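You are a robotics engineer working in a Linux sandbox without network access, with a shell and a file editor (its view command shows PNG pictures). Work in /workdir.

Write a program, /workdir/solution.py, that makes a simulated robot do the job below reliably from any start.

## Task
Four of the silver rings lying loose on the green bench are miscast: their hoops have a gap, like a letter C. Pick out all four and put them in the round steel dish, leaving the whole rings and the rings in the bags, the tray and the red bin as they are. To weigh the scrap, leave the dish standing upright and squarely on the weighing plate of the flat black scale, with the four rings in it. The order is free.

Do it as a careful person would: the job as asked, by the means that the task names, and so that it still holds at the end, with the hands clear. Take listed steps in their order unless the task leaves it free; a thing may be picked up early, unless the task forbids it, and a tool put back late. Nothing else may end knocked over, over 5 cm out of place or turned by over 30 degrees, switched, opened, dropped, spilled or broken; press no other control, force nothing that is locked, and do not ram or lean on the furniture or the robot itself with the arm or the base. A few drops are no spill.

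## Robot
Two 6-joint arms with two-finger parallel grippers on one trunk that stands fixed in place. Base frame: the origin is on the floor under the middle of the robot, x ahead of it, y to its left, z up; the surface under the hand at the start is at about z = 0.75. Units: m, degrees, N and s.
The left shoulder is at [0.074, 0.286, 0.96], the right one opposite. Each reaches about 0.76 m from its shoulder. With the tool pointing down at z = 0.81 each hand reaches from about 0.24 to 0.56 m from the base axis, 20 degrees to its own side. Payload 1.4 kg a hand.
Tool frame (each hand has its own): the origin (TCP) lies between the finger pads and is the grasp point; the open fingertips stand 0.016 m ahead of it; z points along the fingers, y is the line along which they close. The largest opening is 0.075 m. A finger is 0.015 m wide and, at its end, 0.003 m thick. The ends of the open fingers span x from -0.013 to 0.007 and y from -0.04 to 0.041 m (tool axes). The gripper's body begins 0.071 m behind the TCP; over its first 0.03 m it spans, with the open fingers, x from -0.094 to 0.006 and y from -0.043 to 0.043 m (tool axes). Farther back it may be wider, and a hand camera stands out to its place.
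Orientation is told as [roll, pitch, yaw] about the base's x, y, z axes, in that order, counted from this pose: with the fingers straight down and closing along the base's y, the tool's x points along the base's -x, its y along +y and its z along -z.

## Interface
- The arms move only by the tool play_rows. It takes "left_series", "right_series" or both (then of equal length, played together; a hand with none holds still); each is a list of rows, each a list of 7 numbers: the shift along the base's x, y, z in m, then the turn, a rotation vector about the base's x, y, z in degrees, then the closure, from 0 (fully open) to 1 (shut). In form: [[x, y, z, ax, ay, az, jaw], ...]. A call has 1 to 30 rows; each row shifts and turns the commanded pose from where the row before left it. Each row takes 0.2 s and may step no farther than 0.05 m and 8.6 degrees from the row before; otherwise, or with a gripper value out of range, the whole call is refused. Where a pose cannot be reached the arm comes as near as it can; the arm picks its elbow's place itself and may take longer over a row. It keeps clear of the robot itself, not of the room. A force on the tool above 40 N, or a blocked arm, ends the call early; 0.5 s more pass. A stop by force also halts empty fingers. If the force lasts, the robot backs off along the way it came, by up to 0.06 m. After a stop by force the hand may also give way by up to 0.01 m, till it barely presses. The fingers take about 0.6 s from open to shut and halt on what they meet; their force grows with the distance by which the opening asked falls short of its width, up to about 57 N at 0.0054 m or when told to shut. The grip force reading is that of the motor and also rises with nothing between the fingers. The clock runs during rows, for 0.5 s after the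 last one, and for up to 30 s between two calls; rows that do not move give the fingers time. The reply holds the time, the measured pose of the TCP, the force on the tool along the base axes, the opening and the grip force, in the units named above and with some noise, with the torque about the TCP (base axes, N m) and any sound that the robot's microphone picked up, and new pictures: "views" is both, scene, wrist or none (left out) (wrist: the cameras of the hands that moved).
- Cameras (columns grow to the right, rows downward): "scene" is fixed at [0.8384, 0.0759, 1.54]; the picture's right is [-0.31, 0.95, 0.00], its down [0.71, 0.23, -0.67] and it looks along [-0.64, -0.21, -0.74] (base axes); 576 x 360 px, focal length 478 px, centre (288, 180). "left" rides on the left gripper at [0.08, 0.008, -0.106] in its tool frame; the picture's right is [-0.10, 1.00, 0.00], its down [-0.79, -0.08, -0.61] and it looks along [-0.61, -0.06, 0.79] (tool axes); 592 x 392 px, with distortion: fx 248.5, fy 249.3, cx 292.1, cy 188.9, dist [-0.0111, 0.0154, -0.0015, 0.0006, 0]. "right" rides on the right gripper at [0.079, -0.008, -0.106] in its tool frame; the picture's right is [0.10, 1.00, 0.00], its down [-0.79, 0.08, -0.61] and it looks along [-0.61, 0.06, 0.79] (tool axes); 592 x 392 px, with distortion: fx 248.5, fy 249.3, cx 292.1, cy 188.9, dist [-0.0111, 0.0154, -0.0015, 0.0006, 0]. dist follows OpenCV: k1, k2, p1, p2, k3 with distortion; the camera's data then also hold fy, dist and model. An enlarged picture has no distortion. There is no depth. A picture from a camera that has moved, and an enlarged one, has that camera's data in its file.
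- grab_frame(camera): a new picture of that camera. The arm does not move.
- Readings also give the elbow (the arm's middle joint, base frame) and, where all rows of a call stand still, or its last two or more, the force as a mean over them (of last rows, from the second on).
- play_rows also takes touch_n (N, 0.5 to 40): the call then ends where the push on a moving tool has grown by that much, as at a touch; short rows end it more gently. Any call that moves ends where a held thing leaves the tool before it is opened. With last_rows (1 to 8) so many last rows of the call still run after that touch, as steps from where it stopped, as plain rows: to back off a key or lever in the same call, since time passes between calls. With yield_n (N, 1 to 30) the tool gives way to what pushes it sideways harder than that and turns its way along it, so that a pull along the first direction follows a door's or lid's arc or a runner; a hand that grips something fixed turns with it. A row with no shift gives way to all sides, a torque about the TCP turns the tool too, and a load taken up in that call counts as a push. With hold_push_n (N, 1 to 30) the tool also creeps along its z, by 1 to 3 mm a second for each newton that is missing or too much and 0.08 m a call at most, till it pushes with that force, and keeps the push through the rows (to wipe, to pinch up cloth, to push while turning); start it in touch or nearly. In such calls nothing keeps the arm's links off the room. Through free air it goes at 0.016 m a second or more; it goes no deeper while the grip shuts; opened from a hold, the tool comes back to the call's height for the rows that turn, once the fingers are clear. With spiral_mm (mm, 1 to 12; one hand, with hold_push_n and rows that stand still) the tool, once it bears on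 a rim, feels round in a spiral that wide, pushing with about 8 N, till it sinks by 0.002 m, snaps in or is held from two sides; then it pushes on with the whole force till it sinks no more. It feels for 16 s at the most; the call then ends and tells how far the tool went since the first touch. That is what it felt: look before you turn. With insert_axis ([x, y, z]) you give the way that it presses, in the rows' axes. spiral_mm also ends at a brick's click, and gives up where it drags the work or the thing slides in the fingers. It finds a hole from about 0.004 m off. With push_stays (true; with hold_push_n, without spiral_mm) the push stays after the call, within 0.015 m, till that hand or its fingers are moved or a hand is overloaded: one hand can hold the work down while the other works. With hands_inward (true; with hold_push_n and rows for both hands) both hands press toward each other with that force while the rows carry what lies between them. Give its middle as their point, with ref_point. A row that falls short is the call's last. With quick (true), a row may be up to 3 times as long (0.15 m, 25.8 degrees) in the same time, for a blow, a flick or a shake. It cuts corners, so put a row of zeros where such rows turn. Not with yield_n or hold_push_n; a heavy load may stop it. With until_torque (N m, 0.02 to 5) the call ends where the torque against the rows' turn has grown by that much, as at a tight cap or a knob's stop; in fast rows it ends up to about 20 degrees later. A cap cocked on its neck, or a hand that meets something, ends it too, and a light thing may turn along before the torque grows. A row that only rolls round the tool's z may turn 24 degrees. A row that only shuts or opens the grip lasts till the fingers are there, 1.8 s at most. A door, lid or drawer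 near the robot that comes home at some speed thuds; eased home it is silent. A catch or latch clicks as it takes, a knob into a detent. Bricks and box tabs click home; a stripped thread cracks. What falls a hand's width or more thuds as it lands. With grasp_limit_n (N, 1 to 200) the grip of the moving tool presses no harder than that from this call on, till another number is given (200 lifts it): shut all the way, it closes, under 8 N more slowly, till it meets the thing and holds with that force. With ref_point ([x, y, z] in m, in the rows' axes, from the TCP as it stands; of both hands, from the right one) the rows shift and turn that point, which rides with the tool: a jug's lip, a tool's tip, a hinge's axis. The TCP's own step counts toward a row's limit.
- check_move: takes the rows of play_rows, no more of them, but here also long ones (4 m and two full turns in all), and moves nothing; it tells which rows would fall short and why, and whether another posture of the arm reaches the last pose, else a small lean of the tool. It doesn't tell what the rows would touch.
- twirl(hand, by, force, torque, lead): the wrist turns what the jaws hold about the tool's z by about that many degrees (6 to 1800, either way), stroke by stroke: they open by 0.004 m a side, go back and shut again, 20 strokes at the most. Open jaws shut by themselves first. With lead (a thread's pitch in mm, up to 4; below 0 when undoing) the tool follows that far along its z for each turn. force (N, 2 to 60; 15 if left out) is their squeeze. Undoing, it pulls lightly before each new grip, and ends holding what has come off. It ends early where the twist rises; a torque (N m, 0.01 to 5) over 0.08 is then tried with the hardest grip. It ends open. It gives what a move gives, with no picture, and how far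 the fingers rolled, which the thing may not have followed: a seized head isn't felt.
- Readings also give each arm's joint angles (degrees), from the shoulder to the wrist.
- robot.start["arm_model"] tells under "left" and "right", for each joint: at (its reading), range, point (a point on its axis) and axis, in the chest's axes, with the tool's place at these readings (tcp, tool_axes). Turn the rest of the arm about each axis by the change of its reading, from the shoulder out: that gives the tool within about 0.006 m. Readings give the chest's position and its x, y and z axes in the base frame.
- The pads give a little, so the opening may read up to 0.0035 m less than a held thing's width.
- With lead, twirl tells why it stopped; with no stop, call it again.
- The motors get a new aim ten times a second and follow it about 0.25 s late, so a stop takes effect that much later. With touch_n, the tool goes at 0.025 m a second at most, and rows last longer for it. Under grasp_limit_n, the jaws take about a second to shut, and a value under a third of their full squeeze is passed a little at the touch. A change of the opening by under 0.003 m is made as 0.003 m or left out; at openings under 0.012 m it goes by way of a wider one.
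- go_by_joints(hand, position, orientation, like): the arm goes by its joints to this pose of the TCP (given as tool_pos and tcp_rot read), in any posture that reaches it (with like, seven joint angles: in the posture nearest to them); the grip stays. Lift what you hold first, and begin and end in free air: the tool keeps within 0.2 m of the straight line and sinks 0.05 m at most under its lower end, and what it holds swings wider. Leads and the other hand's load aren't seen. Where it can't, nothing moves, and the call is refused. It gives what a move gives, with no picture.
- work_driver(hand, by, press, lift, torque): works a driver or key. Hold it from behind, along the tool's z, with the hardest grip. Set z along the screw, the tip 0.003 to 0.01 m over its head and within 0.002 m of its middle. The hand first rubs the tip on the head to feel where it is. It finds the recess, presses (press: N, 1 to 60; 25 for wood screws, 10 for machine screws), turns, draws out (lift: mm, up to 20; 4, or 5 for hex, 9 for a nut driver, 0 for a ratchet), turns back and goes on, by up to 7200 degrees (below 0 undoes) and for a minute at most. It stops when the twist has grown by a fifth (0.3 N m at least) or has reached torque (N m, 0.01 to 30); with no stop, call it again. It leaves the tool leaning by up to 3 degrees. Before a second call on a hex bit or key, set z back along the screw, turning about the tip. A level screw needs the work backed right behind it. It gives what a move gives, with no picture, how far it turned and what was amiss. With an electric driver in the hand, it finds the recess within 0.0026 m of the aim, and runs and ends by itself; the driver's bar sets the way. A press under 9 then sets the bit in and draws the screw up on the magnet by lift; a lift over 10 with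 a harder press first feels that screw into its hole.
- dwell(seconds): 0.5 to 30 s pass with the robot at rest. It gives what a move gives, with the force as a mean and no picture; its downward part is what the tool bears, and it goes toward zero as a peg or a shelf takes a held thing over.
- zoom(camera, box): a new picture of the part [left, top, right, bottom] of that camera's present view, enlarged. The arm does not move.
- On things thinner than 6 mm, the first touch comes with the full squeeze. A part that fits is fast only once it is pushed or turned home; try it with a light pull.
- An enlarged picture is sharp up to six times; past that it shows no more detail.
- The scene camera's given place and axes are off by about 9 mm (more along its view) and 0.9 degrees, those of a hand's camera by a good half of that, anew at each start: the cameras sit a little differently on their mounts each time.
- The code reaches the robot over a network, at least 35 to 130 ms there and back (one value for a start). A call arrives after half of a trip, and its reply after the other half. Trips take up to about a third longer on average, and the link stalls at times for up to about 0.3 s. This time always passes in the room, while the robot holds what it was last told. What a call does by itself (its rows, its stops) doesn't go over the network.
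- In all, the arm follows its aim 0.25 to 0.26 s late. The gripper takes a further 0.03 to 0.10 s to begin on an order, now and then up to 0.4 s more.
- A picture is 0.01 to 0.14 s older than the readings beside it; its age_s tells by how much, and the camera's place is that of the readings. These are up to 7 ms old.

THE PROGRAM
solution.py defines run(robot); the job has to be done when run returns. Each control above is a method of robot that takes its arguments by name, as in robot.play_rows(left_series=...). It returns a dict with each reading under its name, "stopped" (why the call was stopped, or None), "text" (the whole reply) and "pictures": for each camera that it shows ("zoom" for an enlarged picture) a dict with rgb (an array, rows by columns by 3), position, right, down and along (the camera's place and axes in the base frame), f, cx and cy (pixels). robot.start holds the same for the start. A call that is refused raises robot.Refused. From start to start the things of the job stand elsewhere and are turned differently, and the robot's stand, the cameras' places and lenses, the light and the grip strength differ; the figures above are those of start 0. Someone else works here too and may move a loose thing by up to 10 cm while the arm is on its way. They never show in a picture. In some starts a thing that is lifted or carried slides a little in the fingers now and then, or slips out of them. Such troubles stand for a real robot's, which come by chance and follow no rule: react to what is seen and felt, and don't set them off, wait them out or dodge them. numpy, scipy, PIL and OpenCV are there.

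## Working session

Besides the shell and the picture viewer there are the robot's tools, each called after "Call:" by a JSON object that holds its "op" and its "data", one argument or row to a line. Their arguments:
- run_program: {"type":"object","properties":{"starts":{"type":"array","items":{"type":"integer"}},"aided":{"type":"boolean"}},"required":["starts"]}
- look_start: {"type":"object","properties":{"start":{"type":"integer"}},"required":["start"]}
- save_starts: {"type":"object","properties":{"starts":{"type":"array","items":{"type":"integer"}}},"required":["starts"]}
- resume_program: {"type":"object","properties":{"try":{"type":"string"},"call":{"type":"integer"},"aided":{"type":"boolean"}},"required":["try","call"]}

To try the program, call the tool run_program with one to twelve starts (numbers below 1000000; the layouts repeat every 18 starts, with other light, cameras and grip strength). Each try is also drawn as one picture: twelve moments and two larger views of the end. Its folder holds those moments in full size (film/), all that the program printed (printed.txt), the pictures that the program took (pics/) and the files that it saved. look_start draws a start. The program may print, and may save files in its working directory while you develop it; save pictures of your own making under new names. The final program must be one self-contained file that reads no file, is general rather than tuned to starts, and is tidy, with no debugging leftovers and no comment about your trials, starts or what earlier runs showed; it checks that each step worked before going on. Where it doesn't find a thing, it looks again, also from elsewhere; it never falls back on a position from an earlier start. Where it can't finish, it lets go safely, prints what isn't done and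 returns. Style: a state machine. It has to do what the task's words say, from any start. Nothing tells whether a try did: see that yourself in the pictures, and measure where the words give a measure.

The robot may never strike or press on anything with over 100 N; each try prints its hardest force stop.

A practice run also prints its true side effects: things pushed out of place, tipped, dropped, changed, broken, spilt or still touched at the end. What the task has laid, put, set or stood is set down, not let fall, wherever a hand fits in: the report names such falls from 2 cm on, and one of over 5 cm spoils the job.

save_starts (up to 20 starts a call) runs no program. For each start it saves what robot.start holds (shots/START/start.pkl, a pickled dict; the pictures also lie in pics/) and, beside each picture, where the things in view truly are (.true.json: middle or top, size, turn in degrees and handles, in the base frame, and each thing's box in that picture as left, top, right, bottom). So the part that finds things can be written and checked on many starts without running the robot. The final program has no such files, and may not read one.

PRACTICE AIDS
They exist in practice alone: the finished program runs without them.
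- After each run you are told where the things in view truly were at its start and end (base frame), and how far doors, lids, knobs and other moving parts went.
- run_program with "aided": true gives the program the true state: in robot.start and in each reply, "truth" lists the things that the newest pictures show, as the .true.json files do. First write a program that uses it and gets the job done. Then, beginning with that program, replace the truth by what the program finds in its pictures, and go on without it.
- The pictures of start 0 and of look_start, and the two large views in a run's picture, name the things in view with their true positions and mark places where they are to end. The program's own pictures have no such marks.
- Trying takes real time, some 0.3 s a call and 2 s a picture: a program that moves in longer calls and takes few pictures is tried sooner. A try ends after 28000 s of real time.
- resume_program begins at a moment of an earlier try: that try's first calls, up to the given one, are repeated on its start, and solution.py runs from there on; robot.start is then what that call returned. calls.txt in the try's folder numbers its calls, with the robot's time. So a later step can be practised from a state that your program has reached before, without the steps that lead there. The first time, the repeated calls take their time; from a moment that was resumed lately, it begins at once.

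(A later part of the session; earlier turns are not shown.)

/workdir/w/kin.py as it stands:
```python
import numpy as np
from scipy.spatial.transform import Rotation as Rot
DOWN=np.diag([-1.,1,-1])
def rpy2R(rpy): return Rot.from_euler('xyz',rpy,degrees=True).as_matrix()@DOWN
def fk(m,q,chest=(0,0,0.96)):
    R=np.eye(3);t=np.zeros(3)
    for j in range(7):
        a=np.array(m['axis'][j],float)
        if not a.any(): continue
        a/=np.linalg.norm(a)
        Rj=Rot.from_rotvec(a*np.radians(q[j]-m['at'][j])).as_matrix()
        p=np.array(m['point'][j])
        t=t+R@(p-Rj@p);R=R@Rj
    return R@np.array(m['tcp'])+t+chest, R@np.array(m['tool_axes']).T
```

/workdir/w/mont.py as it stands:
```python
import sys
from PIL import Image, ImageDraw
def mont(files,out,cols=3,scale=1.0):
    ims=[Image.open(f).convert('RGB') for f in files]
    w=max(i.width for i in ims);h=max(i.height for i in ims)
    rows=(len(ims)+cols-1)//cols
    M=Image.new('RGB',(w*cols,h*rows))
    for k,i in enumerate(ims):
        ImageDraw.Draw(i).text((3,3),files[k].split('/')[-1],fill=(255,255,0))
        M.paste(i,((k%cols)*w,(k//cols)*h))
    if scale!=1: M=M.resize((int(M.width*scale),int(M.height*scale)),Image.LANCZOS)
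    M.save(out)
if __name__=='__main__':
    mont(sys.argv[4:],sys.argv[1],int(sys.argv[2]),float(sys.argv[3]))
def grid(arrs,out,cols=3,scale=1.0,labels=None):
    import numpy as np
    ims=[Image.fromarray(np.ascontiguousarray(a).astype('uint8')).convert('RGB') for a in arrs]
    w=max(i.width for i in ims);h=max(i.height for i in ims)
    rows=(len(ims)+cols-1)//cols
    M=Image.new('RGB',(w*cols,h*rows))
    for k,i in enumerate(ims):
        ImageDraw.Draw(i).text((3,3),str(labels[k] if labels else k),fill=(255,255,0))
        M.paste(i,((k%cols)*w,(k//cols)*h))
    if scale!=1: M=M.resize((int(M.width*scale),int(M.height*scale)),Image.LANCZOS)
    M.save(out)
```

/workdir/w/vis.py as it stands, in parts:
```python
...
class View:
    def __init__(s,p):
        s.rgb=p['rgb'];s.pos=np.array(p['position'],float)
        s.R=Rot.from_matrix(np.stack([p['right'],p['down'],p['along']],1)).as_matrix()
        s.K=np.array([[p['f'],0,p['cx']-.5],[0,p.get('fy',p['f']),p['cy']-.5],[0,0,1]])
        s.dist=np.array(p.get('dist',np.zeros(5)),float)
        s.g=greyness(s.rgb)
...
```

View /workdir/w/a.png

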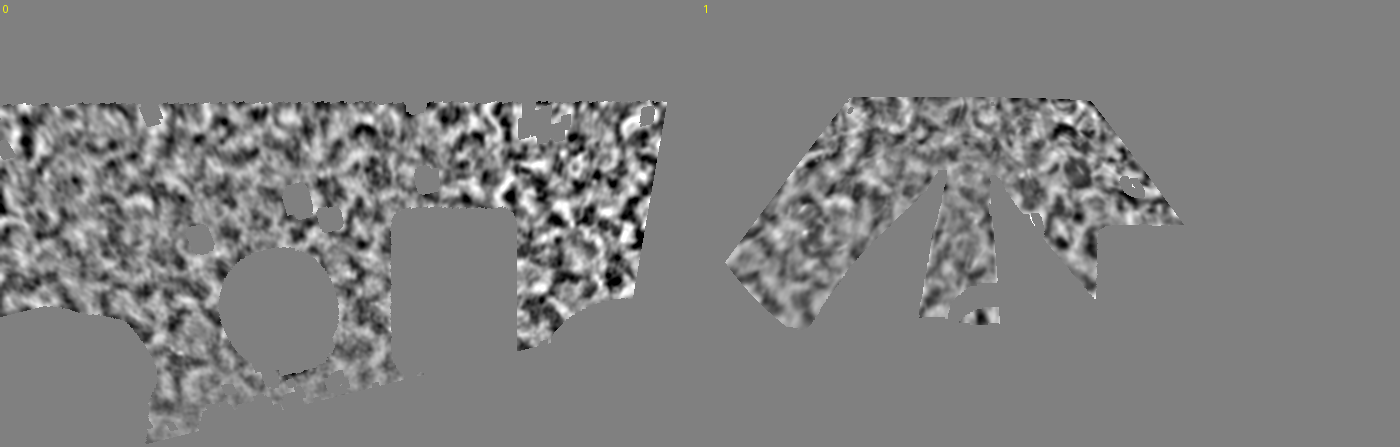

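```bash
cd /workdir/w; cat > cal2.py <<'EOF'
import pickle,sys
from vis import *
from kin import *
np.set_printoptions(precision=1,suppress=True,linewidth=170)
for st in (11,1):
  am,O=pickle.load(open(f'tex_{st}.pkl','rb'));m=am['right']
  def axes(q):
    R=np.eye(3);t=np.zeros(3);A=[];Pp=[]
    for j in (0,1,3,4,5,6):
        a=np.array(m['axis'][j],float);a/=np.linalg.norm(a);p=np.array(m['point'][j])
        A.append(R@a);Pp.append(R@p+t+[0,0,.96])
        Rj=Rot.from_rotvec(a*np.radians(q[j]-m['at'][j])).as_matrix();t=t+R@(p-Rj@p);R=R@Rj
    return np.array(A),np.array(Pp)
  AX=[axes(o[0]) for o in O]
  def pose(o,ax,x):
    A,P=ax;dq=np.radians(x[:6]).copy();Rt=rpy2R(o[2]);tcp=np.array(o[1])
    mp=[(P[1]+P[2])/2,(P[2]+P[3])/2,P[4],(P[5]+tcp)/2];ms=[1,1,.7,.9]
    for k,j in enumerate((1,2,3,4)):
        tau=sum(ms[i]*np.cross(mp[i]-P[j],[0,0,-9.8])@A[j] for i in range(min(j-1,3),4))
        dq[j]+=np.radians(x[12+k])*tau
        dq[j]+=np.radians(x[22+k])*np.tanh(tau/.1)
    pos=o[3]+Rt@x[6:9]/1000;R=Rt@Rot.from_rotvec(x[9:12],degrees=True).as_matrix()@Rt.T@o[4]
    for j in range(5,-1,-1):
        Rj=Rot.from_rotvec(A[j]*dq[j]).as_matrix();pos=Rj@(pos-P[j])+P[j];R=Rj@R;tcp=Rj@(tcp-P[j])+P[j]
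    Rb=Rot.from_rotvec(x[19:22],degrees=True).as_matrix()
    return Rb@(pos-[.3,0,.75])+[.3,0,.75]+x[16:19]/1000,Rb@R,tcp
  for name,sig in (('off+mount',[2]*6+[4]*3+[.5]*3+[1e-4]*4+[2]*3+[.2]*3+[1e-4]*4),('+compl',[2]*6+[4]*3+[.5]*3+[.5]*4+[2]*3+[.2]*3+[1e-4]*4),('+lash',[2]*6+[4]*3+[.5]*3+[.5]*4+[2]*3+[.2]*3+[.5]*4),('+base',[2]*6+[4]*3+[.5]*3+[.5]*4+[10]*3+[2]*3+[.5]*4)):
    sig=np.array(sig)
    def e(x):
        out=[]
        for o,ax in zip(O,AX):
            pos,R,_=pose(o,ax,x);out.append(np.r_[(pos-o[5])*1000,Rot.from_matrix(R@o[6].T).as_rotvec(degrees=True)])
        return np.array(out)
    x=least_squares(lambda y:np.r_[(e(y*sig)/[.6,.6,.6,.15,.15,.15]).ravel(),y],np.zeros(26)).x*sig
    print(st,name,'dq',x[:6],'mount',x[6:9],x[9:12],'k',x[12:16]*10,'base',x[16:22],'lash',x[22:],'rms',np.sqrt((e(x)**2).mean(0)).round(2).tolist())
EOF
python3 cal2.py
```

```text
11 off+mount dq [-0.7  0.4  0.1  2.5 -0.1 -2.9] mount [ 1.2 -5.7 -5.6] [ 0.3 -0.2  0. ] k [ 0.  0.  0. -0.] base [ 9.8  1.9 -1.8 -0.1 -0.8  0.4] lash [ 0.  0.  0. -0.] rms [0.53, 0.76, 0.44, 0.11, 0.15, 0.14]
11 +compl dq [-0.7  0.   0.1  2.4  0.  -2.9] mount [ 1.3 -5.6 -4.4] [ 0.2 -0.1  0. ] k [0.4 0.4 3.8 0. ] base [10.1  2.3 -0.6 -0.1 -0.7  0.4] lash [-0. -0.  0. -0.] rms [0.51, 0.72, 0.45, 0.11, 0.11, 0.15]
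11 +lash dq [-0.7  0.   0.   2.6  0.1 -2.9] mount [ 1.2 -5.5 -4.1] [ 0.2 -0.3  0. ] k [0.3 0.4 3.7 0.8] base [10.1  2.3 -0.6 -0.1 -0.7  0.4] lash [ 0.   0.   0.  -0.2] rms [0.51, 0.73, 0.45, 0.1, 0.11, 0.15]
11 +base dq [-0.9  0.3  0.4  2.4  0.1 -2.9] mount [ 1.9 -5.6 -4.7] [ 0.2 -0.1  0. ] k [ 0.4  0.   3.9 -0.2] base [11.7  4.6  1.8  0.1 -1.2  0.8] lash [ 0.   0.   0.  -0.2] rms [0.52, 0.67, 0.37, 0.09, 0.09, 0.14]
1 off+mount dq [-0.5  0.7  0.5 -1.2 -0.7  5.4] mount [ 0.8  0.8 -3.4] [ 0.3 -0.5  0.3] k [ 0.  0.  0. -0.] base [-0.8 -2.   1.  -0.1 -1.   0. ] lash [ 0. -0.  0. -0.] rms [0.41, 0.41, 0.39, 0.12, 0.13, 0.13]
1 +compl dq [-0.4  0.   0.5 -1.3 -0.5  5.5] mount [ 0.8  0.9 -2.1] [ 0.2 -0.4  0.3] k [0.5 0.2 3.8 0.2] base [-0.5 -1.6  2.   0.  -1.   0. ] lash [ 0.  0.  0. -0.] rms [0.41, 0.37, 0.35, 0.09, 0.1, 0.14]
1 +lash dq [-0.4  0.   0.5 -1.3 -0.4  5.5] mount [ 0.8  0.9 -2.1] [ 0.2 -0.4  0.3] k [0.5 0.2 2.  0.7] base [-0.5 -1.6  2.   0.  -1.   0. ] lash [ 0.   0.   0.1 -0.1] rms [0.39, 0.37, 0.35, 0.08, 0.09, 0.14]
1 +base dq [-0.4  0.4  0.6 -1.5 -0.5  5.5] mount [ 0.8  1.  -1.5] [ 0.3 -0.3  0.3] k [0.4 0.2 2.3 0.3] base [ 1.  -1.2  5.1  0.2 -1.3  0. ] lash [ 0.   0.   0.1 -0. ] rms [0.4, 0.36, 0.27, 0.05, 0.09, 0.13]
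```

View /workdir/runs/003_start1/film.png

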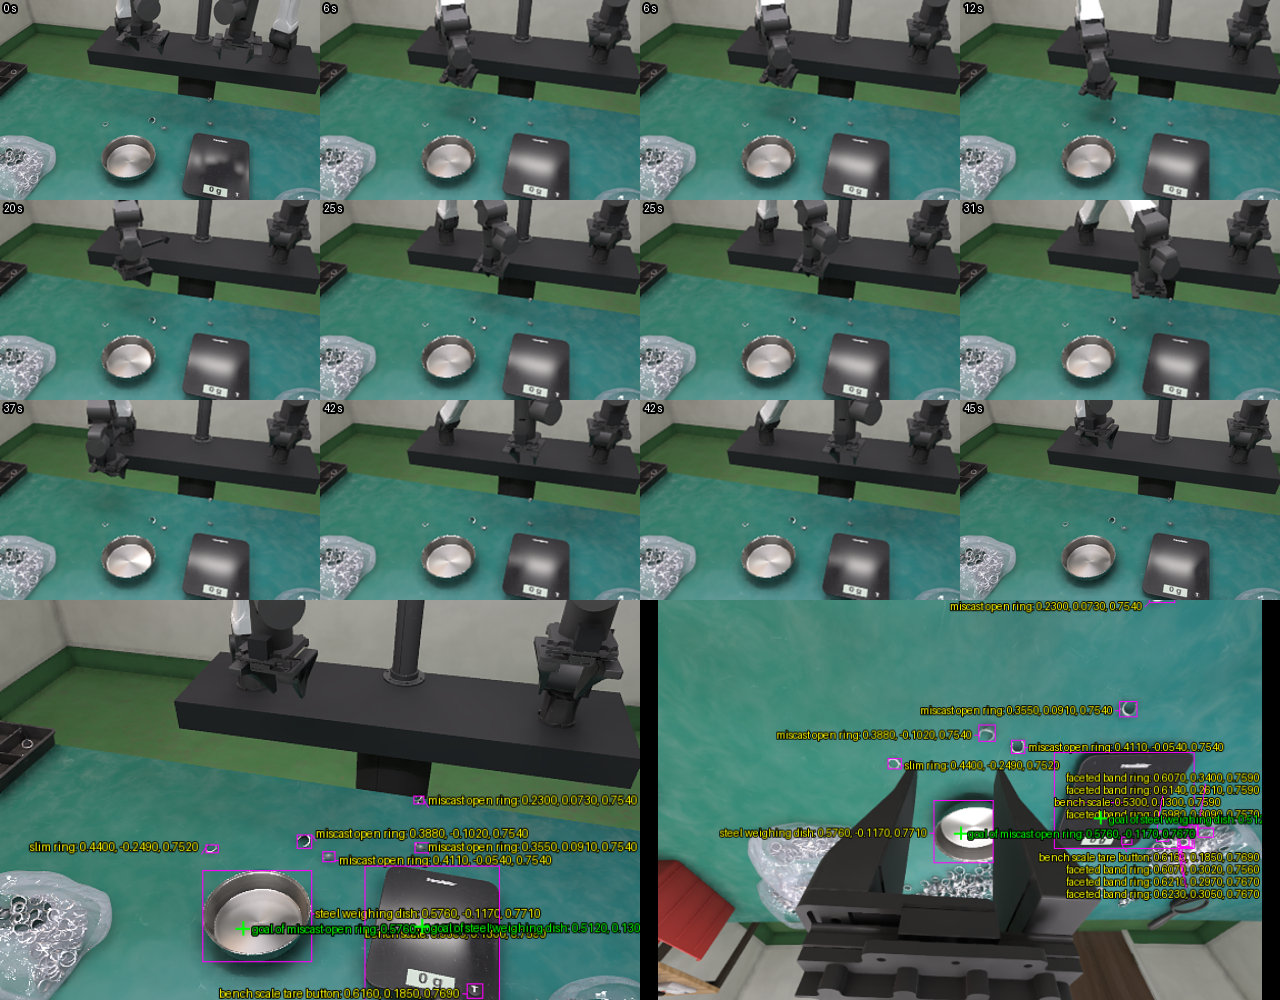

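```bash
cd /workdir/w; df -h /workdir | tail -1; cat > p1_core.py <<'EOF'
import cv2
import numpy as np
from scipy.optimize import least_squares
from scipy.spatial.transform import Rotation

BENCH_Z = 0.75
DOWN = np.diag([-1.0, 1.0, -1.0])       # tool axes with the fingers straight down
TIP = 0.016                             # fingertips ahead of the TCP
FULL_OPENING = 0.075


# ---------------------------------------------------------------- geometry

def frame(rotation, position):
    pose = np.eye(4)
    pose[:3, :3], pose[:3, 3] = rotation, position
    return pose


def turn(degrees):
    return Rotation.from_rotvec(degrees, degrees=True).as_matrix()


def nudge(error):
    """The small motion given by a shift (m) and a turn (degrees)."""
    return frame(turn(error[3:]), error[:3])


def heading(degrees):
    return np.array([np.cos(np.radians(degrees)), np.sin(np.radians(degrees))])


def bearing(vector):
    return np.degrees(np.arctan2(vector[1], vector[0]))


def wrap(degrees, period=360):
    return (degrees + period / 2) % period - period / 2


def distance(a, b):
    return np.linalg.norm(np.subtract(a, b), axis=-1)


def attitude(yaw, lean=0.0, toward=0.0):
    """Tool axes: fingers down, turned by yaw, their tips swung by lean toward a bearing."""
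    return turn([*(lean * heading(toward - 90)), 0]) @ turn([0, 0, yaw]) @ DOWN


def shifted(pose, shift):
    return frame(pose[:3, :3], pose[:3, 3] + shift)


def carry_points(pose, points):
    return points @ pose[:3, :3].T + pose[:3, 3]


def meet_level(camera, rays, z):
    """Where rays, given in a camera's frame, meet the level z."""
    d = rays @ camera[:3, :3].T
    return camera[:2, 3] + d[:, :2] * ((z - camera[2, 3]) / np.minimum(d[:, 2], -1e-3))[:, None]


def level_grid(low, high, step, z):
    x, y = np.arange(low[0], high[0], step), np.arange(low[1], high[1], step)
    return np.stack(np.broadcast_arrays(x[:, None], y[None], z), -1)


def blur(image, sigma):
    return cv2.GaussianBlur(image, (0, 0), sigma)


# ---------------------------------------------------------------- pictures

class View:
    """A picture with its camera: `read` is the pose as given, `pose` the corrected one."""

    def __init__(self, picture):
        self.rgb = picture["rgb"].astype(np.float32)
        axes = np.stack([picture["right"], picture["down"], picture["along"]], 1)
        self.read = frame(Rotation.from_matrix(axes).as_matrix(), picture["position"])
        self.pose = self.read
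        self.focal = np.array([picture["f"], picture.get("fy", picture["f"])], float)
        self.centre = np.array([picture["cx"], picture["cy"]]) - 0.5
        self.dist = np.array(picture.get("dist", np.zeros(5)), float)
        self.size = np.array(self.rgb.shape[1::-1])
        # The bench has little red in it; steel, silver and black things are near 1.
        smooth = blur(self.rgb, 0.6) + 4
        self.grey = smooth[..., 0] / smooth[..., 1:].max(-1)
        self.light = self.rgb.mean(-1)

    def project(self, points):
        d = (np.asarray(points, float) - self.pose[:3, 3]) @ self.pose[:3, :3]
        x, y = (d[..., k] / np.maximum(d[..., 2], 1e-3) for k in (0, 1))
        k1, k2, p1, p2, k3 = self.dist
        r = np.minimum(x * x + y * y, 4)
        radial = 1 + r * (k1 + r * (k2 + r * k3))
        bent = np.stack([x * radial + 2 * p1 * x * y + p2 * (r + 2 * x * x),
                         y * radial + 2 * p2 * x * y + p1 * (r + 2 * y * y)], -1)
        return bent * self.focal + self.centre

    def rays(self, points):
        """Rays toward points, in the camera's frame."""
        return (points - self.pose[:3, 3]) @ self.pose[:3, :3]

    def sample(self, image, points, outside=0.0):
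        """The values of an image at a grid of points."""
        pixels = np.clip(self.project(points), -9, 9999).astype(np.float32)
        return cv2.remap(image, pixels, None, cv2.INTER_LINEAR,
                         borderMode=cv2.BORDER_CONSTANT, borderValue=(outside,) * 3)

    def shows(self, points, margin=0):
        pixels = self.project(points)
        return np.all((pixels > margin) & (pixels < self.size - 1 - margin), axis=-1)

    def steepness(self, points):
        """Cosine of the angle between the line of sight and the vertical."""
        d = self.pose[:3, 3] - points
        return d[..., 2] / np.linalg.norm(d, axis=-1)

    def bench_grey(self):
        green = self.grey[self.grey < 0.64]
        return float(np.median(green)) if green.size > 500 else 0.5


# ---------------------------------------------------------------- arms

class Kinematics:
    """An arm's joints. `error` holds what its readings miss: six joint offsets,
    a small motion of the camera on its mount and one of the arm's foot."""

    SPREAD = np.repeat([2.0, 0.003, 0.5, 0.002, 0.5], [6, 3, 3, 3, 3])
    LEAST_ELBOW = 36.0

    def __init__(self, model, chest):
        self.used = [j for j, axis in enumerate(model["axis"]) if any(axis)]
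        pick = {key: np.array(model[key], float)[self.used] for key in ("at", "range", "point", "axis")}
        self.zero = pick["at"]
        self.axes = pick["axis"] / np.linalg.norm(pick["axis"], axis=1, keepdims=True)
        self.points = carry_points(chest, pick["point"])
        self.low, self.high = (pick["range"] + [3, -3]).T
        self.low[2] = self.LEAST_ELBOW
        axes = Rotation.from_matrix(np.transpose(model["tool_axes"])).as_matrix()
        self.home = chest @ frame(axes, model["tcp"])
        self.shoulder = self.points[0, :2]
        self.error = np.zeros(len(self.SPREAD))

    def chain(self, joints):
        """Tool poses, joint axes and joint points for rows of joint angles."""
        pose = np.tile(np.eye(4), (len(joints), 1, 1))
        axes, points = [], []
        for j, (axis, point) in enumerate(zip(self.axes, self.points)):
            axes.append(pose[:, :3, :3] @ axis)
            points.append(pose[:, :3, :3] @ point + pose[:, :3, 3])
            link = np.tile(np.eye(4), (len(joints), 1, 1))
            link[:, :3, :3] = turn(np.outer(joints[:, j] - self.zero[j], axis))
            link[:, :3, 3] = point - link[:, :3, :3] @ point
            pose = pose @ link
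        return pose @ self.home, np.stack(axes, 1), np.stack(points, 1)

    def read_poses(self, joints):
        return self.chain(np.atleast_2d(joints))[0]

    def foot(self, error):
        place = frame(np.eye(3), self.points[0])
        return place @ nudge(error[12:]) @ np.linalg.inv(place)

    def corrections(self, joints, error=None):
        """The motions that take poses as read at these joint angles to the true ones."""
        error = self.error if error is None else error
        joints = np.atleast_2d(joints)
        return self.foot(error) @ self.read_poses(joints + error[:6]) @ np.linalg.inv(self.read_poses(joints))

    def solve(self, poses):
        """Joint readings that bring the tool truly to these poses, and which of them do."""
        goals = np.linalg.inv(self.foot(self.error)) @ np.reshape(poses, (-1, 4, 4))
        joints = np.tile([0.0, 30, 90, 55, 90, 0], (len(goals), 1))
        joints[:, 0] = bearing((goals[:, :2, 3] - self.shoulder).T) * np.sign(self.axes[0, 2])
        for _ in range(25):
            pose, axes, points = self.chain(joints + self.error[:6])
            twist = Rotation.from_matrix(goals[:, :3, :3] @ pose[:, :3, :3].transpose(0, 2, 1)).as_rotvec()
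            miss = np.concatenate([goals[:, :3, 3] - pose[:, :3, 3], 0.2 * twist], 1)
            rates = np.concatenate([np.cross(axes, pose[:, None, :3, 3] - points), 0.2 * axes], 2)
            step = np.linalg.solve(rates @ rates.transpose(0, 2, 1) + 1e-4 * np.eye(6), rates @ miss[..., None])
            joints = np.clip(joints + np.clip(np.degrees(step[..., 0]), -25, 25), self.low, self.high)
        return joints, np.linalg.norm(miss, axis=1) < 5e-4


class Calibration:
    """Corrects the cameras and the arms by matching the bench's mottled pattern
    between the fixed camera and the hand cameras."""

    STEP = 0.0015
    HALF_PATCH = 16
    SCENE_SPREAD = np.repeat([0.006, 0.6], 3)

    def __init__(self, scene):
        self.scene = scene
        self.error = np.zeros(6)
        self.grid = level_grid((0.05, -0.6), (0.8, 0.55), self.STEP, BENCH_Z)
        self.records = {}
        self.map = self.pattern(scene)

    def pattern(self, view):
        """The bench's pattern seen from above, and where it is seen."""
        bare = (view.grey < view.bench_grey() + 0.11) & (view.light > 25)
        bare = cv2.erode(bare.astype(np.float32), np.ones((7, 7)))
        seen = (view.sample(bare, self.grid) > 0.99) & (view.steepness(self.grid) > 0.4)
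        seen = seen.astype(np.float32)
        tone = view.sample(np.log(view.grey), self.grid) * seen
        fine, coarse = (blur(tone, s) / (blur(seen, s) + 1e-4) for s in (1.2, 8))
        return (fine - coarse) * seen, seen

    def matches(self, view, reach):
        """Pairs of rays, from a hand camera and from the fixed one, to the same spots of the bench."""
        (tone, seen), (known, mapped) = self.pattern(view), self.map
        half, wide = self.HALF_PATCH, self.HALF_PATCH + reach
        here, there = [], []
        for i in range(wide, tone.shape[0] - wide, half + 4):
            for j in range(wide, tone.shape[1] - wide, half + 4):
                patch = np.s_[i - half:i + half + 1, j - half:j + half + 1]
                if seen[patch].mean() < 0.8 or mapped[patch].mean() < 0.7:
                    continue
                fit = cv2.matchTemplate(known[i - wide:i + wide + 1, j - wide:j + wide + 1],
                                        tone[patch], cv2.TM_CCOEFF_NORMED)
                a, b = np.unravel_index(fit.argmax(), fit.shape)
                if fit[a, b] < 0.55 or min(a, b) == 0 or max(a, b) == 2 * reach:
                    continue
                fine = [(p[2] - p[0]) / (4 * p[1] - 2 * p[0] - 2 * p[2] + 1e-9)
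                        for p in (fit[a - 1:a + 2, b], fit[a, b - 1:b + 2])]
                here.append(self.grid[i, j])
                there.append(self.grid[i, j] + self.STEP * np.array([a + fine[0] - reach, b + fine[1] - reach, 0]))
        return view.rays(np.reshape(here, (-1, 3))), self.scene.rays(np.reshape(there, (-1, 3)))

    def locate(self, view, reaches):
        """Moves a hand view to where its picture fits the map; returns the matches that agree, or None."""
        first, motion = view.pose, np.zeros(6)
        spread = np.repeat([0.01, 3.0], 3) * reaches[0] / 30
        for reach in reaches:
            own, fixed = self.matches(view, reach)
            if len(own) < 12:
                view.pose = first
                return None
            spots = meet_level(self.scene.pose, fixed, BENCH_Z)

            def misses(x):
                return 1000 * (meet_level(first @ nudge(x * spread), own, BENCH_Z) - spots)

            for softness in (reach / 3, reach / 10):
                motion = least_squares(lambda x: np.r_[misses(x).ravel(), x], motion,
                                       loss="cauchy", f_scale=max(softness, 0.7)).x
            view.pose = first @ nudge(motion * spread)
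        good = np.linalg.norm(misses(motion), axis=1) < 2
        if good.sum() < 12 or good.mean() < 0.6:
            view.pose = first
            return None
        return own[good], fixed[good]

    def add(self, arm, joints, view, pairs):
        some = np.linspace(0, len(pairs[0]) - 1, min(len(pairs[0]), 60)).astype(int)
        self.records.setdefault(arm, []).append((joints, view.read, pairs[0][some], pairs[1][some]))

    def refit(self):
        """Fits the errors of the fixed camera and of the arms to all matches so far."""
        arms = list(self.records)
        spread = np.concatenate([self.SCENE_SPREAD] + [arm.SPREAD for arm in arms])

        def split(x):
            return (x * spread)[:6], (x * spread)[6:].reshape(len(arms), -1)

        def misses(x):
            scene_error, arm_errors = split(x)
            scene = self.scene.read @ nudge(scene_error)
            out = [x]
            for arm, error in zip(arms, arm_errors):
                records, mount = self.records[arm], nudge(error[6:12])
                for fix, (_, read, own, fixed) in zip(arm.corrections([r[0] for r in records], error), records):
                    gap = meet_level(fix @ read @ mount, own, BENCH_Z) - meet_level(scene, fixed, BENCH_Z)
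                    out.append(gap.ravel() / 0.002)
            return np.concatenate(out)

        start = np.concatenate([self.error] + [arm.error for arm in arms]) / spread
        self.error, arm_errors = split(least_squares(misses, start, loss="soft_l1", f_scale=2).x)
        for arm, error in zip(arms, arm_errors):
            arm.error = error
        self.scene.pose = self.scene.read @ nudge(self.error)
        self.map = self.pattern(self.scene)
EOF
cat > x_collect.py <<'EOF'

import pickle, time
class Hand(Kinematics):
    def __init__(self, robot, name):
        s=robot.start
        super().__init__(s['arm_model'][name], frame(np.transpose(s['chest axes']), s['chest position']))
        self.robot,self.name=robot,name
        self.note(s); self.aim=self.read; self.jaw=0
        self.mount=np.linalg.inv(self.read)@View(s['pictures'][name]).read
    def note(self,r):
        n=self.name
        self.read=frame(Rotation.from_euler('xyz',r[n+'_tcp_rot'],degrees=True).as_matrix()@DOWN,r[n+'_tool_pos'])
        self.joints=np.array(r[n+'_joint angles'])[self.used]
        self.pose=self.corrections(self.joints)[0]@self.read
        self.reply=r
    def go(self,*goals,opening=None,step=0.04,rest=2,**kw):
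        if opening is not None: self.jaw=1-opening/FULL_OPENING
        rows=[];q0=self.joints
        for g in goals:
            q,ok=self.solve(g)
            if not ok[0]: print('unreachable',g[:3,3],q)
            end=self.read_poses(q)[0]
            n=int(max(distance(end[:3,3],self.aim[:3,3])/step,abs(q[0]-q0).max()/5))+1
            t=np.arange(1,n+1)[:,None]/n
            P=self.read_poses(q0+t*(q[0]-q0));P[:,:3,3]=self.aim[:3,3]+t*(end[:3,3]-self.aim[:3,3])
            for p in P:
                d=np.r_[p[:3,3]-self.aim[:3,3],Rotation.from_matrix(p[:3,:3]@self.aim[:3,:3].T).as_rotvec(degrees=True)]
                k=int(np.linalg.norm(d[3:])/8.4)+1
                rows+=[[*(d/k),self.jaw]]*k;self.aim=p
            q0=q[0]
        rows+=[[0]*6+[self.jaw]]*rest
        for i in range(0,len(rows),30):
            r=self.robot.play_rows(**{self.name+'_series':[[float(v) for v in x] for x in rows[i:i+30]]},**kw);self.note(r)
            bad=[k+': '+str(v) for k,v in r.items() if 'reach' in k]
            if r['stopped'] or bad: print('STOP',r['stopped'],bad);self.aim=self.read;break
        LOG.append(dict(kind='move',hand=self.name,aim=self.aim,q=q0,joints=self.joints,text=r['text']))
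    def view(self,pic):
        v=View(pic);v.pose=self.corrections(self.joints)[0]@v.read@nudge(self.error[6:12]);return v
LOG=[]
def run(robot):
    np.set_printoptions(precision=1,suppress=True,linewidth=170)
    T=robot.start['truth']
    L,R=Hand(robot,'left'),Hand(robot,'right')
    L.go(frame(attitude(0),[.25,.34,.99]),opening=0)
    R.go(frame(attitude(0),[.24,-.36,.99]),opening=0)
    pic=robot.grab_frame(camera='scene')['pictures']['scene']
    cal=Calibration(View(pic));LOG.append(dict(kind='scene',pic=pic,start={k:v for k,v in robot.start.items() if k!='pictures'}))
    def look(h,reach,kind='look',**kw):
        r=robot.grab_frame(camera=h.name);pic=r['pictures'][h.name];v=h.view(pic);p0=v.pose;t0=time.time()
        pairs=cal.locate(v,reach)
        d=np.linalg.inv(p0)@v.pose
        if pairs: cal.add(h,h.joints,v,pairs);cal.refit()
        LOG.append(dict(kind=kind,hand=h.name,pic=pic,joints=h.joints,pose=v.pose,pred=p0,n=len(pairs[0]) if pairs else 0,truth=r.get('truth'),**kw))
        return v
    for p,a in (([.28,-.25,.97],(75,)),([.27,-.04,.96],(70,)),([.25,-.06,.95],(0,)),([.42,-.05,.94],(-20,20,30)),([.36,-.2,.9],(-40,-10,20))):
        R.go(frame(attitude(*a),p));look(R,(30,6))
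    def zoom(h,v,X,half,**kw):
        u=v.project(X);w=half*v.focal[0]/distance(X,v.pose[:3,3])*1.3;w=max(w,33)
        box=[int(u[0]-w*1.5),int(u[1]-w),int(u[0]+w*1.5),int(u[1]+w)]
        box=[max(0,box[0]),max(0,box[1]),min(592,box[2]),min(392,box[3])]
        if box[2]-box[0]<20 or box[3]-box[1]<20: return
        z=robot.zoom(camera=h.name,box=box)['pictures']['zoom']
        LOG.append(dict(kind='zoom',pic=z,pose=v.pose@np.linalg.inv(v.read)@View(z).read,**kw))
    rings=[t for t in T if t['name'].startswith('miscast') or (t['name']=='slim ring' and t['yaw']==90)]
    for t in rings:
        c=np.array(t['centre']);az=bearing(c[:2]-R.shoulder)
        far=distance(c[:2],R.shoulder)
        yaw=max(az,70) if c[0]<.3 else az
        R.go(frame(attitude(yaw,max(0,(far-.5)*200),az),[*(c[:2]+.025*heading(yaw)),.87]),opening=.04);v=look(R,(8,))
        zoom(R,v,c,.025,thing=t)
        o=[u for u in rings if u is not t and v.shows(u['centre'],20) and v.project(u['centre'])[1]<160]
        if o: zoom(R,v,np.array(o[0]['centre']),.025,thing=o[0])
    dish=np.array([t for t in T if 'dish' in t['name']][0]['centre']);az=bearing(dish[:2]-R.shoulder)
    R.go(frame(attitude(az+60,20,az),[*(dish[:2]+.0*heading(az)),.92]),opening=0);v=look(R,(8,),kind='dishlook');zoom(R,v,dish,.1,thing='dish')
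    R.go(frame(attitude(az,30,az),[*(dish[:2]+.03*heading(az)),.9]),opening=0);v=look(R,(8,),kind='dishlook')
    for t in [t for t in robot.grab_frame(camera='right')['truth'] if 'ring' in t['name'] and t['centre'][0]>dish[0] and v.shows(t['centre'],20)][:1]:
        zoom(R,v,np.array(t['centre']),.025,thing=t)
    print('scene',cal.error*[1e3,1e3,1e3,1,1,1],'arm',R.error[:6],R.error[6:9]*1e3,R.error[9:12],R.error[12:15]*1e3,R.error[15:])
    LOG.append(dict(kind='end',scene=cal.scene.pose,error=R.error))
    pickle.dump(LOG,open('log.pkl','wb'))
EOF
cat p1_core.py x_collect.py > ../solution.py; python3 - <<'EOF'
import pickle,sys,time
sys.path.insert(0,'/workdir')
from solution import *
class Rb: start=pickle.load(open('/workdir/shots/0/start.pkl','rb'))
np.set_printoptions(precision=1,suppress=True,linewidth=170)
L,R=Hand(Rb,'left'),Hand(Rb,'right')
print(L.solve(frame(attitude(0),[.25,.34,.99])),R.solve(frame(attitude(0),[.24,-.36,.99])))
for p,a in (([.28,-.25,.97],(75,)),([.27,-.04,.96],(70,)),([.25,-.06,.95],(0,)),([.42,-.05,.94],(-20,20,30)),([.36,-.2,.9],(-40,-10,20))):
    t=time.time();print(R.solve(frame(attitude(*a),p)),time.time()-t)
print(attitude(0,20,0)[:,2].round(2).tolist())
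EOF
```

```text
/dev/vda        252G  1.5G   80G   2% /
(array([[ -9.7,  -7.5, 109.3,  78.2,  90. ,  -9.7]]), array([ True])) (array([[-15. ,  -8.7, 110.3,  78.4,  90. , -15. ]]), array([ True]))
(array([[ 21.8,  -4.9, 111.5,  73.4,  90. , -53.2]]), array([ True])) 0.010175704956054688
(array([[ 53.2,  23.2,  81.1,  75.7,  90. , -16.8]]), array([ True])) 0.009643316268920898
(array([[45.7, 14.1, 95.5, 70.4, 90. , 45.7]]), array([ True])) 0.010165214538574219
(array([[30.4, 24.7, 84.6, 50.7, 90.1, 50.4]]), array([ True])) 0.009828805923461914
(array([[12.7, 26.6, 91.6, 71.7, 91.3, 52.8]]), array([ True])) 0.010064840316772461
[0.34, 0.0, -0.94]
```

Call:
{"op": "run_program", "data": {
  "starts": [0,1,5,7,12],
  "aided": true
}}

```text
start 0: the program ran to its end; ended at 50 s after 39 calls; force stops 0; side effects: none; picture: runs/004_start0/film.png
truly, at the start (base frame, m): miscast open ring middle [0.192, -0.124, 0.754], turned 10.0 degrees; steel weighing dish middle [0.458, -0.232, 0.771], turned -57.0 degrees; miscast open ring middle [0.306, -0.158, 0.754], turned 73.0 degrees; miscast open ring middle [0.328, -0.062, 0.754], turned -152.0 degrees; miscast open ring middle [0.194, 0.093, 0.754], turned -27.0 degrees; bench scale pan top [0.412, 0.08, 0.768], turned 90.0 degrees; slim ring middle [0.34, -0.299, 0.752], turned 90.0 degrees; bench scale middle [0.43, 0.08, 0.759], turned 90.0 degrees; bench scale tare button middle [0.516, 0.135, 0.769], slid to -0.0 (shut 0.0, open 0.002); small signet ring middle [0.518, -0.433, 0.755], turned -38.0 degrees; slim ring middle [0.536, -0.419, 0.756], turned -109.0 degrees; small signet ring middle [0.548, -0.415, 0.753], turned 124.0 degrees; small signet ring middle [0.547, -0.423,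 0.762], turned -27.0 degrees; slim ring middle [0.506, -0.461, 0.752], turned 112.0 degrees; domed ring middle [0.573, -0.401, 0.758], turned 106.0 degrees; faceted band ring middle [0.514, 0.211, 0.759], turned -20.0 degrees
truly, at the end (base frame, m): miscast open ring middle [0.192, -0.124, 0.754], turned 10.0 degrees; steel weighing dish middle [0.458, -0.232, 0.771], turned -57.0 degrees; miscast open ring middle [0.306, -0.158, 0.754], turned 73.0 degrees; miscast open ring middle [0.328, -0.062, 0.754], turned -152.0 degrees; miscast open ring middle [0.194, 0.093, 0.754], turned -27.0 degrees; bench scale pan top [0.412, 0.08, 0.768], turned 90.0 degrees; small signet ring middle [0.634, -0.195, 0.753], turned 31.0 degrees; small signet ring middle [0.616, -0.137, 0.753], turned 46.0 degrees; slim ring middle [0.34, -0.299, 0.752], turned 90.0 degrees; small signet ring middle [0.648, -0.218, 0.756], turned 47.0 degrees; small signet ring middle [0.637, -0.149, 0.753], turned 21.0 degrees; slim ring middle [0.651, -0.16, 0.756], turned 4.0 degrees; domed ring middle [0.665, -0.187, 0.761], turned 7.0 degrees; faceted band ring middle [0.661, -0.212, 0.753], turned 65.0 degrees; slim ring middle [0.662, -0.2, 0.755], turned 25.0 degrees; small signet ring middle [0.659, -0.176, 0.753], turned -24.0 degrees
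truly, parts that move: bench scale tare button slides from 0 (shut) to 2 (open) mm: -0 at the start, -0 to -0 on the way, -0 at the end
scene [-3.9  3.9 13.5  0.3 -0.5 -0.3] arm [ 0.   0.7  0.1 -1.2  1.4 -0.7] [-0.1  3.2 -2.6] [ 0.2 -0.1 -0.2] [ 0.2  0.5 -5.9] [ 0.2 -0.7  0. ]

start 1: the program ran to its end; ended at 49 s after 40 calls; force stops 1, the hardest at 40 N; side effects: none; picture: runs/004_start1/film.png
truly, at the start (base frame, m): miscast open ring middle [0.411, -0.054, 0.754], turned 14.0 degrees; steel weighing dish middle [0.576, -0.117, 0.771], turned -4.0 degrees; miscast open ring middle [0.355, 0.091, 0.754], turned -11.0 degrees; miscast open ring middle [0.388, -0.102, 0.754], turned 154.0 degrees; miscast open ring middle [0.23, 0.073, 0.754], turned 76.0 degrees; bench scale pan top [0.512, 0.13, 0.768], turned 90.0 degrees; slim ring middle [0.44, -0.249, 0.752], turned 90.0 degrees; bench scale middle [0.53, 0.13, 0.759], turned 90.0 degrees; bench scale tare button middle [0.616, 0.185, 0.769], slid to -0.0 (shut 0.0, open 0.002); faceted band ring middle [0.614, 0.261, 0.759], turned -20.0 degrees; faceted band ring middle [0.598, 0.309, 0.757], turned -83.0 degrees; faceted band ring middle [0.607, 0.302, 0.756], turned -31.0 degrees; faceted band ring middle [0.621, 0.297, 0.767], turned -58.0 degrees; faceted band ring middle [0.623, 0.292, 0.763], turned 12.0 degrees; faceted band ring middle [0.623, 0.305, 0.767], turned 132.0 degrees; faceted band ring middle [0.632, 0.28, 0.759], turned -42.0 degrees
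truly, at the end (base frame, m): miscast open ring middle [0.411, -0.054, 0.754], turned 14.0 degrees; steel weighing dish middle [0.576, -0.117, 0.771], turned -4.0 degrees; miscast open ring middle [0.355, 0.091, 0.754], turned -11.0 degrees; miscast open ring middle [0.388, -0.102, 0.754], turned 154.0 degrees; miscast open ring middle [0.23, 0.073, 0.754], turned 76.0 degrees; bench scale pan top [0.512, 0.13, 0.768], turned 90.0 degrees; small signet ring middle [0.716, -0.087, 0.753], turned 46.0 degrees; small signet ring middle [0.734, -0.145, 0.753], turned 31.0 degrees; small signet ring middle [0.737, -0.099, 0.753], turned 21.0 degrees; domed ring middle [0.741, -0.067, 0.755], turned 47.0 degrees; slim ring middle [0.751, -0.11, 0.756], turned 4.0 degrees; faceted band ring middle [0.738, -0.048, 0.755], turned 141.0 degrees; small signet ring middle [0.748, -0.168, 0.756], turned 47.0 degrees; slim ring middle [0.752, -0.081, 0.752], turned -80.0 degrees; slim ring middle [0.738, -0.029, 0.757], turned -55.0 degrees; small signet ring middle [0.763, -0.1, 0.76], turned -88.0 degrees
truly, parts that move: bench scale tare button slides from 0 (shut) to 2 (open) mm: -0 at the start, -0 to -0 on the way, -0 at the end
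unreachable [0.4 0.1 0.9] [[52.8 87.8 36.  85.  89.7 -5.8]]
STOP stopped in row 6 (right hand): the force on the tool passed its limit at 40 N (the readings are from after the stop); the commanded pose is now the measured one []
unreachable [ 0.6 -0.1  0.9] [[ 23.6  56.7  36.   70.4  91.7 -61.7]]
unreachable [ 0.6 -0.1  0.9] [[19.3 59.2 36.  56.9 90.3 -5.7]]
scene [-3.3  7.3  1.9 -0.3 -1.  -0.1] arm [ 0.   1.4  1.1 -2.2 -0.7  5.8] [ 0.8  3.1 -6.6] [-0.4 -0.4 -0.2] [-0.3  0.3 -2.5] [ 0.1 -1.4  0. ]

start 5: the program ran to its end; ended at 51 s after 38 calls; force stops 0; side effects: none; picture: runs/004_start5/film.png
truly, at the start (base frame, m): miscast open ring middle [0.422, -0.219, 0.754], turned -60.0 degrees; steel weighing dish middle [0.513, -0.057, 0.771], turned 84.0 degrees; miscast open ring middle [0.274, -0.052, 0.754], turned -51.0 degrees; miscast open ring middle [0.298, 0.045, 0.754], turned 72.0 degrees; miscast open ring middle [0.176, 0.114, 0.754], turned -21.0 degrees; bench scale pan top [0.462, 0.13, 0.768], turned 90.0 degrees; bench scale middle [0.48, 0.13, 0.759], turned 90.0 degrees; domed ring middle [0.238, -0.724, 0.758], turned 90.0 degrees; small signet ring middle [0.332, -0.723, 0.757], turned 90.0 degrees; slim ring middle [0.39, -0.249, 0.752], turned 90.0 degrees; bench scale tare button middle [0.566, 0.185, 0.769], slid to -0.0 (shut 0.0, open 0.002); domed ring middle [0.197, -0.748, 0.758], turned -133.0 degrees; small signet ring middle [0.558, -0.453, 0.753], turned 109.0 degrees; faceted band ring middle [0.564, 0.261, 0.759], turned -20.0 degrees; faceted band ring middle [0.426, -0.725, 0.757], turned 90.0 degrees; small signet ring middle [0.562, -0.46, 0.756], turned -91.0 degrees
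truly, at the end (base frame, m): miscast open ring middle [0.422, -0.219, 0.754], turned -60.0 degrees; steel weighing dish middle [0.513, -0.057, 0.771], turned 84.0 degrees; miscast open ring middle [0.274, -0.052, 0.754], turned -51.0 degrees; miscast open ring middle [0.298, 0.045, 0.754], turned 72.0 degrees; bench scale pan top [0.462, 0.13, 0.768], turned 90.0 degrees; small signet ring middle [0.666, -0.087, 0.753], turned 46.0 degrees; slim ring middle [0.688, -0.029, 0.757], turned -55.0 degrees; faceted band ring middle [0.688, -0.048, 0.755], turned 141.0 degrees; faceted band ring middle [0.672, 0.015, 0.753], turned -10.0 degrees; domed ring middle [0.691, -0.067, 0.755], turned 47.0 degrees; small signet ring middle [0.696, -0.026, 0.759], turned 25.0 degrees; small signet ring middle [0.636, 0.076, 0.753], turned -45.0 degrees; domed ring middle [0.7, -0.049, 0.759], turned 74.0 degrees; small signet ring middle [0.687, -0.099, 0.753], turned 21.0 degrees; slim ring middle [0.692, -0.004, 0.752], turned -79.0 degrees; ribbed ring middle [0.71, -0.049, 0.764], turned 94.0 degrees
truly, parts that move: bench scale tare button slides from 0 (shut) to 2 (open) mm: -0 at the start, -0 to -0 on the way, -0 at the end
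scene [ -0.8 -11.4   2.3  -0.7   0.1   0.3] arm [ 0.4  1.5 -0.2  0.2 -0.4  1. ] [-0.3  7.3 -9.1] [-0.3  0.3  0.2] [ 0.2 -0.9 -6.6] [ 0.1 -1.2  0. ]

start 7: the program ran to its end; ended at 48 s after 40 calls; force stops 1, the hardest at 48 N; side effects: weighing dish is still touched; picture: runs/004_start7/film.png
truly, at the start (base frame, m): miscast open ring middle [0.446, -0.125, 0.754], turned 126.0 degrees; steel weighing dish middle [0.558, -0.014, 0.771], turned -177.0 degrees; miscast open ring middle [0.45, -0.058, 0.754], turned 144.0 degrees; miscast open ring middle [0.44, 0.066, 0.754], turned -121.0 degrees; miscast open ring middle [0.235, 0.074, 0.754], turned 57.0 degrees; bench scale pan top [0.512, 0.18, 0.768], turned 90.0 degrees; bench scale middle [0.53, 0.18, 0.759], turned 90.0 degrees; domed ring middle [0.288, -0.674, 0.758], turned 90.0 degrees; small signet ring middle [0.382, -0.674, 0.757], turned 90.0 degrees; domed ring middle [0.247, -0.698, 0.758], turned -133.0 degrees; faceted band ring middle [0.435, -0.698, 0.757], turned -133.0 degrees; ribbed ring middle [0.29, -0.756, 0.758], turned 4.0 degrees; faceted band ring middle [0.476, -0.675, 0.757], turned 90.0 degrees; slim ring middle [0.44, -0.199, 0.752], turned 90.0 degrees; bench scale tare button middle [0.616, 0.235, 0.769], slid to -0.0 (shut 0.0, open 0.002); sorting tray middle [0.36, -0.76, 0.767], turned -180.0 degrees
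truly, at the end (base frame, m): miscast open ring middle [0.446, -0.125, 0.754], turned 126.0 degrees; steel weighing dish middle [0.557, -0.028, 0.771], turned 163.0 degrees; miscast open ring middle [0.45, -0.058, 0.754], turned 144.0 degrees; miscast open ring middle [0.44, 0.066, 0.754], turned -121.0 degrees; miscast open ring middle [0.235, 0.074, 0.754], turned 57.0 degrees; bench scale pan top [0.512, 0.18, 0.768], turned 90.0 degrees; slim ring middle [0.44, -0.199, 0.752], turned 90.0 degrees; bench scale middle [0.53, 0.18, 0.759], turned 90.0 degrees; small signet ring middle [0.716, -0.037, 0.753], turned 46.0 degrees; small signet ring middle [0.737, -0.049, 0.753], turned 21.0 degrees; small signet ring middle [0.734, -0.095, 0.753], turned 31.0 degrees; faceted band ring middle [0.738, 0.001, 0.755], turned 141.0 degrees; domed ring middle [0.741, -0.017, 0.755], turned 47.0 degrees; slim ring middle [0.738, 0.021, 0.757], turned -55.0 degrees; faceted band ring middle [0.722, 0.065, 0.753], turned -10.0 degrees; slim ring middle [0.751, -0.06, 0.756], turned 4.0 degrees
truly, parts that move: bench scale tare button slides from 0 (shut) to 2 (open) mm: -0 at the start, -0 to -0 on the way, -0 at the end
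unreachable [ 0.5 -0.   0.9] [[31.7 71.2 36.  85.  88.8 -3.7]]
unreachable [0.5 0.1 0.9] [[43.8 94.  36.  85.  88.6 -3.6]]
STOP stopped in row 6 (right hand): the force on the tool passed its limit at 48 N (the readings are from after the stop); the commanded pose is now the measured one []
unreachable [ 0.6 -0.   0.9] [[ 33.7  67.   36.   82.1  90.  -59.9]]
unreachable [0.6 0.  0.9] [[29.6 68.7 36.  66.3 88.6 -3.7]]
scene [-0.6  3.  19.2 -0.6  0.5 -0.1] arm [ 0.3  0.6 -0.4  2.5  1.1  3.9] [  5.    2.5 -17.1] [0.2 0.3 0.1] [ 0.7  0.  -7.5] [ 0.1 -0.6  0. ]

start 12: the program ran to its end; ended at 49 s after 40 calls; force stops 0; side effects: none; picture: runs/004_start12/film.png
truly, at the start (base frame, m): miscast open ring middle [0.307, -0.205, 0.754], turned -58.0 degrees; steel weighing dish middle [0.532, -0.147, 0.771], turned 5.0 degrees; miscast open ring middle [0.367, -0.075, 0.754], turned 97.0 degrees; miscast open ring middle [0.398, -0.159, 0.754], turned 79.0 degrees; miscast open ring middle [0.239, -0.097, 0.754], turned 164.0 degrees; bench scale pan top [0.462, 0.08, 0.768], turned 90.0 degrees; slim ring middle [0.39, -0.299, 0.752], turned 90.0 degrees; bench scale middle [0.48, 0.08, 0.759], turned 90.0 degrees; bench scale tare button middle [0.566, 0.135, 0.769], slid to -0.0 (shut 0.0, open 0.002); small signet ring middle [0.568, -0.433, 0.755], turned -38.0 degrees; faceted band ring middle [0.564, 0.211, 0.759], turned -20.0 degrees; slim ring middle [0.556, -0.461, 0.752], turned 112.0 degrees; slim ring middle [0.586, -0.419, 0.756], turned -109.0 degrees; small signet ring middle [0.598, -0.415, 0.753], turned 124.0 degrees; small signet ring middle [0.597, -0.423, 0.762], turned -27.0 degrees; faceted band ring middle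 [0.549, 0.259, 0.757], turned -83.0 degrees
truly, at the end (base frame, m): miscast open ring middle [0.307, -0.205, 0.754], turned -58.0 degrees; steel weighing dish middle [0.532, -0.147, 0.771], turned 5.0 degrees; miscast open ring middle [0.367, -0.075, 0.754], turned 97.0 degrees; miscast open ring middle [0.398, -0.159, 0.754], turned 79.0 degrees; miscast open ring middle [0.239, -0.097, 0.754], turned 164.0 degrees; bench scale pan top [0.462, 0.08, 0.768], turned 90.0 degrees; small signet ring middle [0.666, -0.137, 0.753], turned 46.0 degrees; small signet ring middle [0.687, -0.149, 0.753], turned 21.0 degrees; faceted band ring middle [0.688, -0.099, 0.755], turned 141.0 degrees; domed ring middle [0.691, -0.117, 0.755], turned 47.0 degrees; slim ring middle [0.688, -0.079, 0.757], turned -55.0 degrees; small signet ring middle [0.684, -0.195, 0.753], turned 31.0 degrees; domed ring middle [0.7, -0.099, 0.759], turned 74.0 degrees; slim ring middle [0.701, -0.16, 0.756], turned 4.0 degrees; domed ring middle [0.708, -0.114, 0.76], turned -62.0 degrees; slim ring middle [0.702, -0.131, 0.752], turned -80.0 degrees
truly, parts that move: bench scale tare button slides from 0 (shut) to 2 (open) mm: -0 at the start, -0 to -0 on the way, -0 at the end; lower lamp arm turns from -25 (shut) to 15 (open) degrees: -0 at the start, -0 to -0 on the way, -0 at the end
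scene [-2.3  5.7 -1.   0.2 -0.2 -0.5] arm [ 0.7  1.3 -0.1 -2.6  1.6 -0.8] [-0.5  6.4  3. ] [0.4 0.1 0. ] [-0.5  0.4 -5.1] [ 0.1 -0.8  0. ]
```

```bash
cd /workdir/w; cat > show_rings.py <<'EOF'
import pickle,sys,glob
from p1_core import *
from mont import grid
A=[];B=[];lab=[]
for f in sorted(glob.glob('../runs/004_*/log.pkl')):
    for e in pickle.load(open(f,'rb')):
        if e['kind']=='zoom' and e['thing']!='dish':
            v=View(e['pic']);v.pose=e['pose'];c=np.array(e['thing']['centre'])
            G=level_grid(c[:2]-.025,c[:2]+.0249,.0003,.756)
            A.append(v.sample(v.rgb,G));B.append(cv2.applyColorMap(np.clip(v.sample(v.grey,G)*230,0,255).astype('u1'),cv2.COLORMAP_TURBO)[...,::-1])
            lab.append(f"{f[16:19]} {e['thing']['yaw']} {np.degrees(np.arccos(v.steepness(c))):.0f}")
grid(A,'a.png',10,labels=lab);grid(B,'b.png',10,labels=lab)
EOF
python3 show_rings.py
```

```text
(no output)
```

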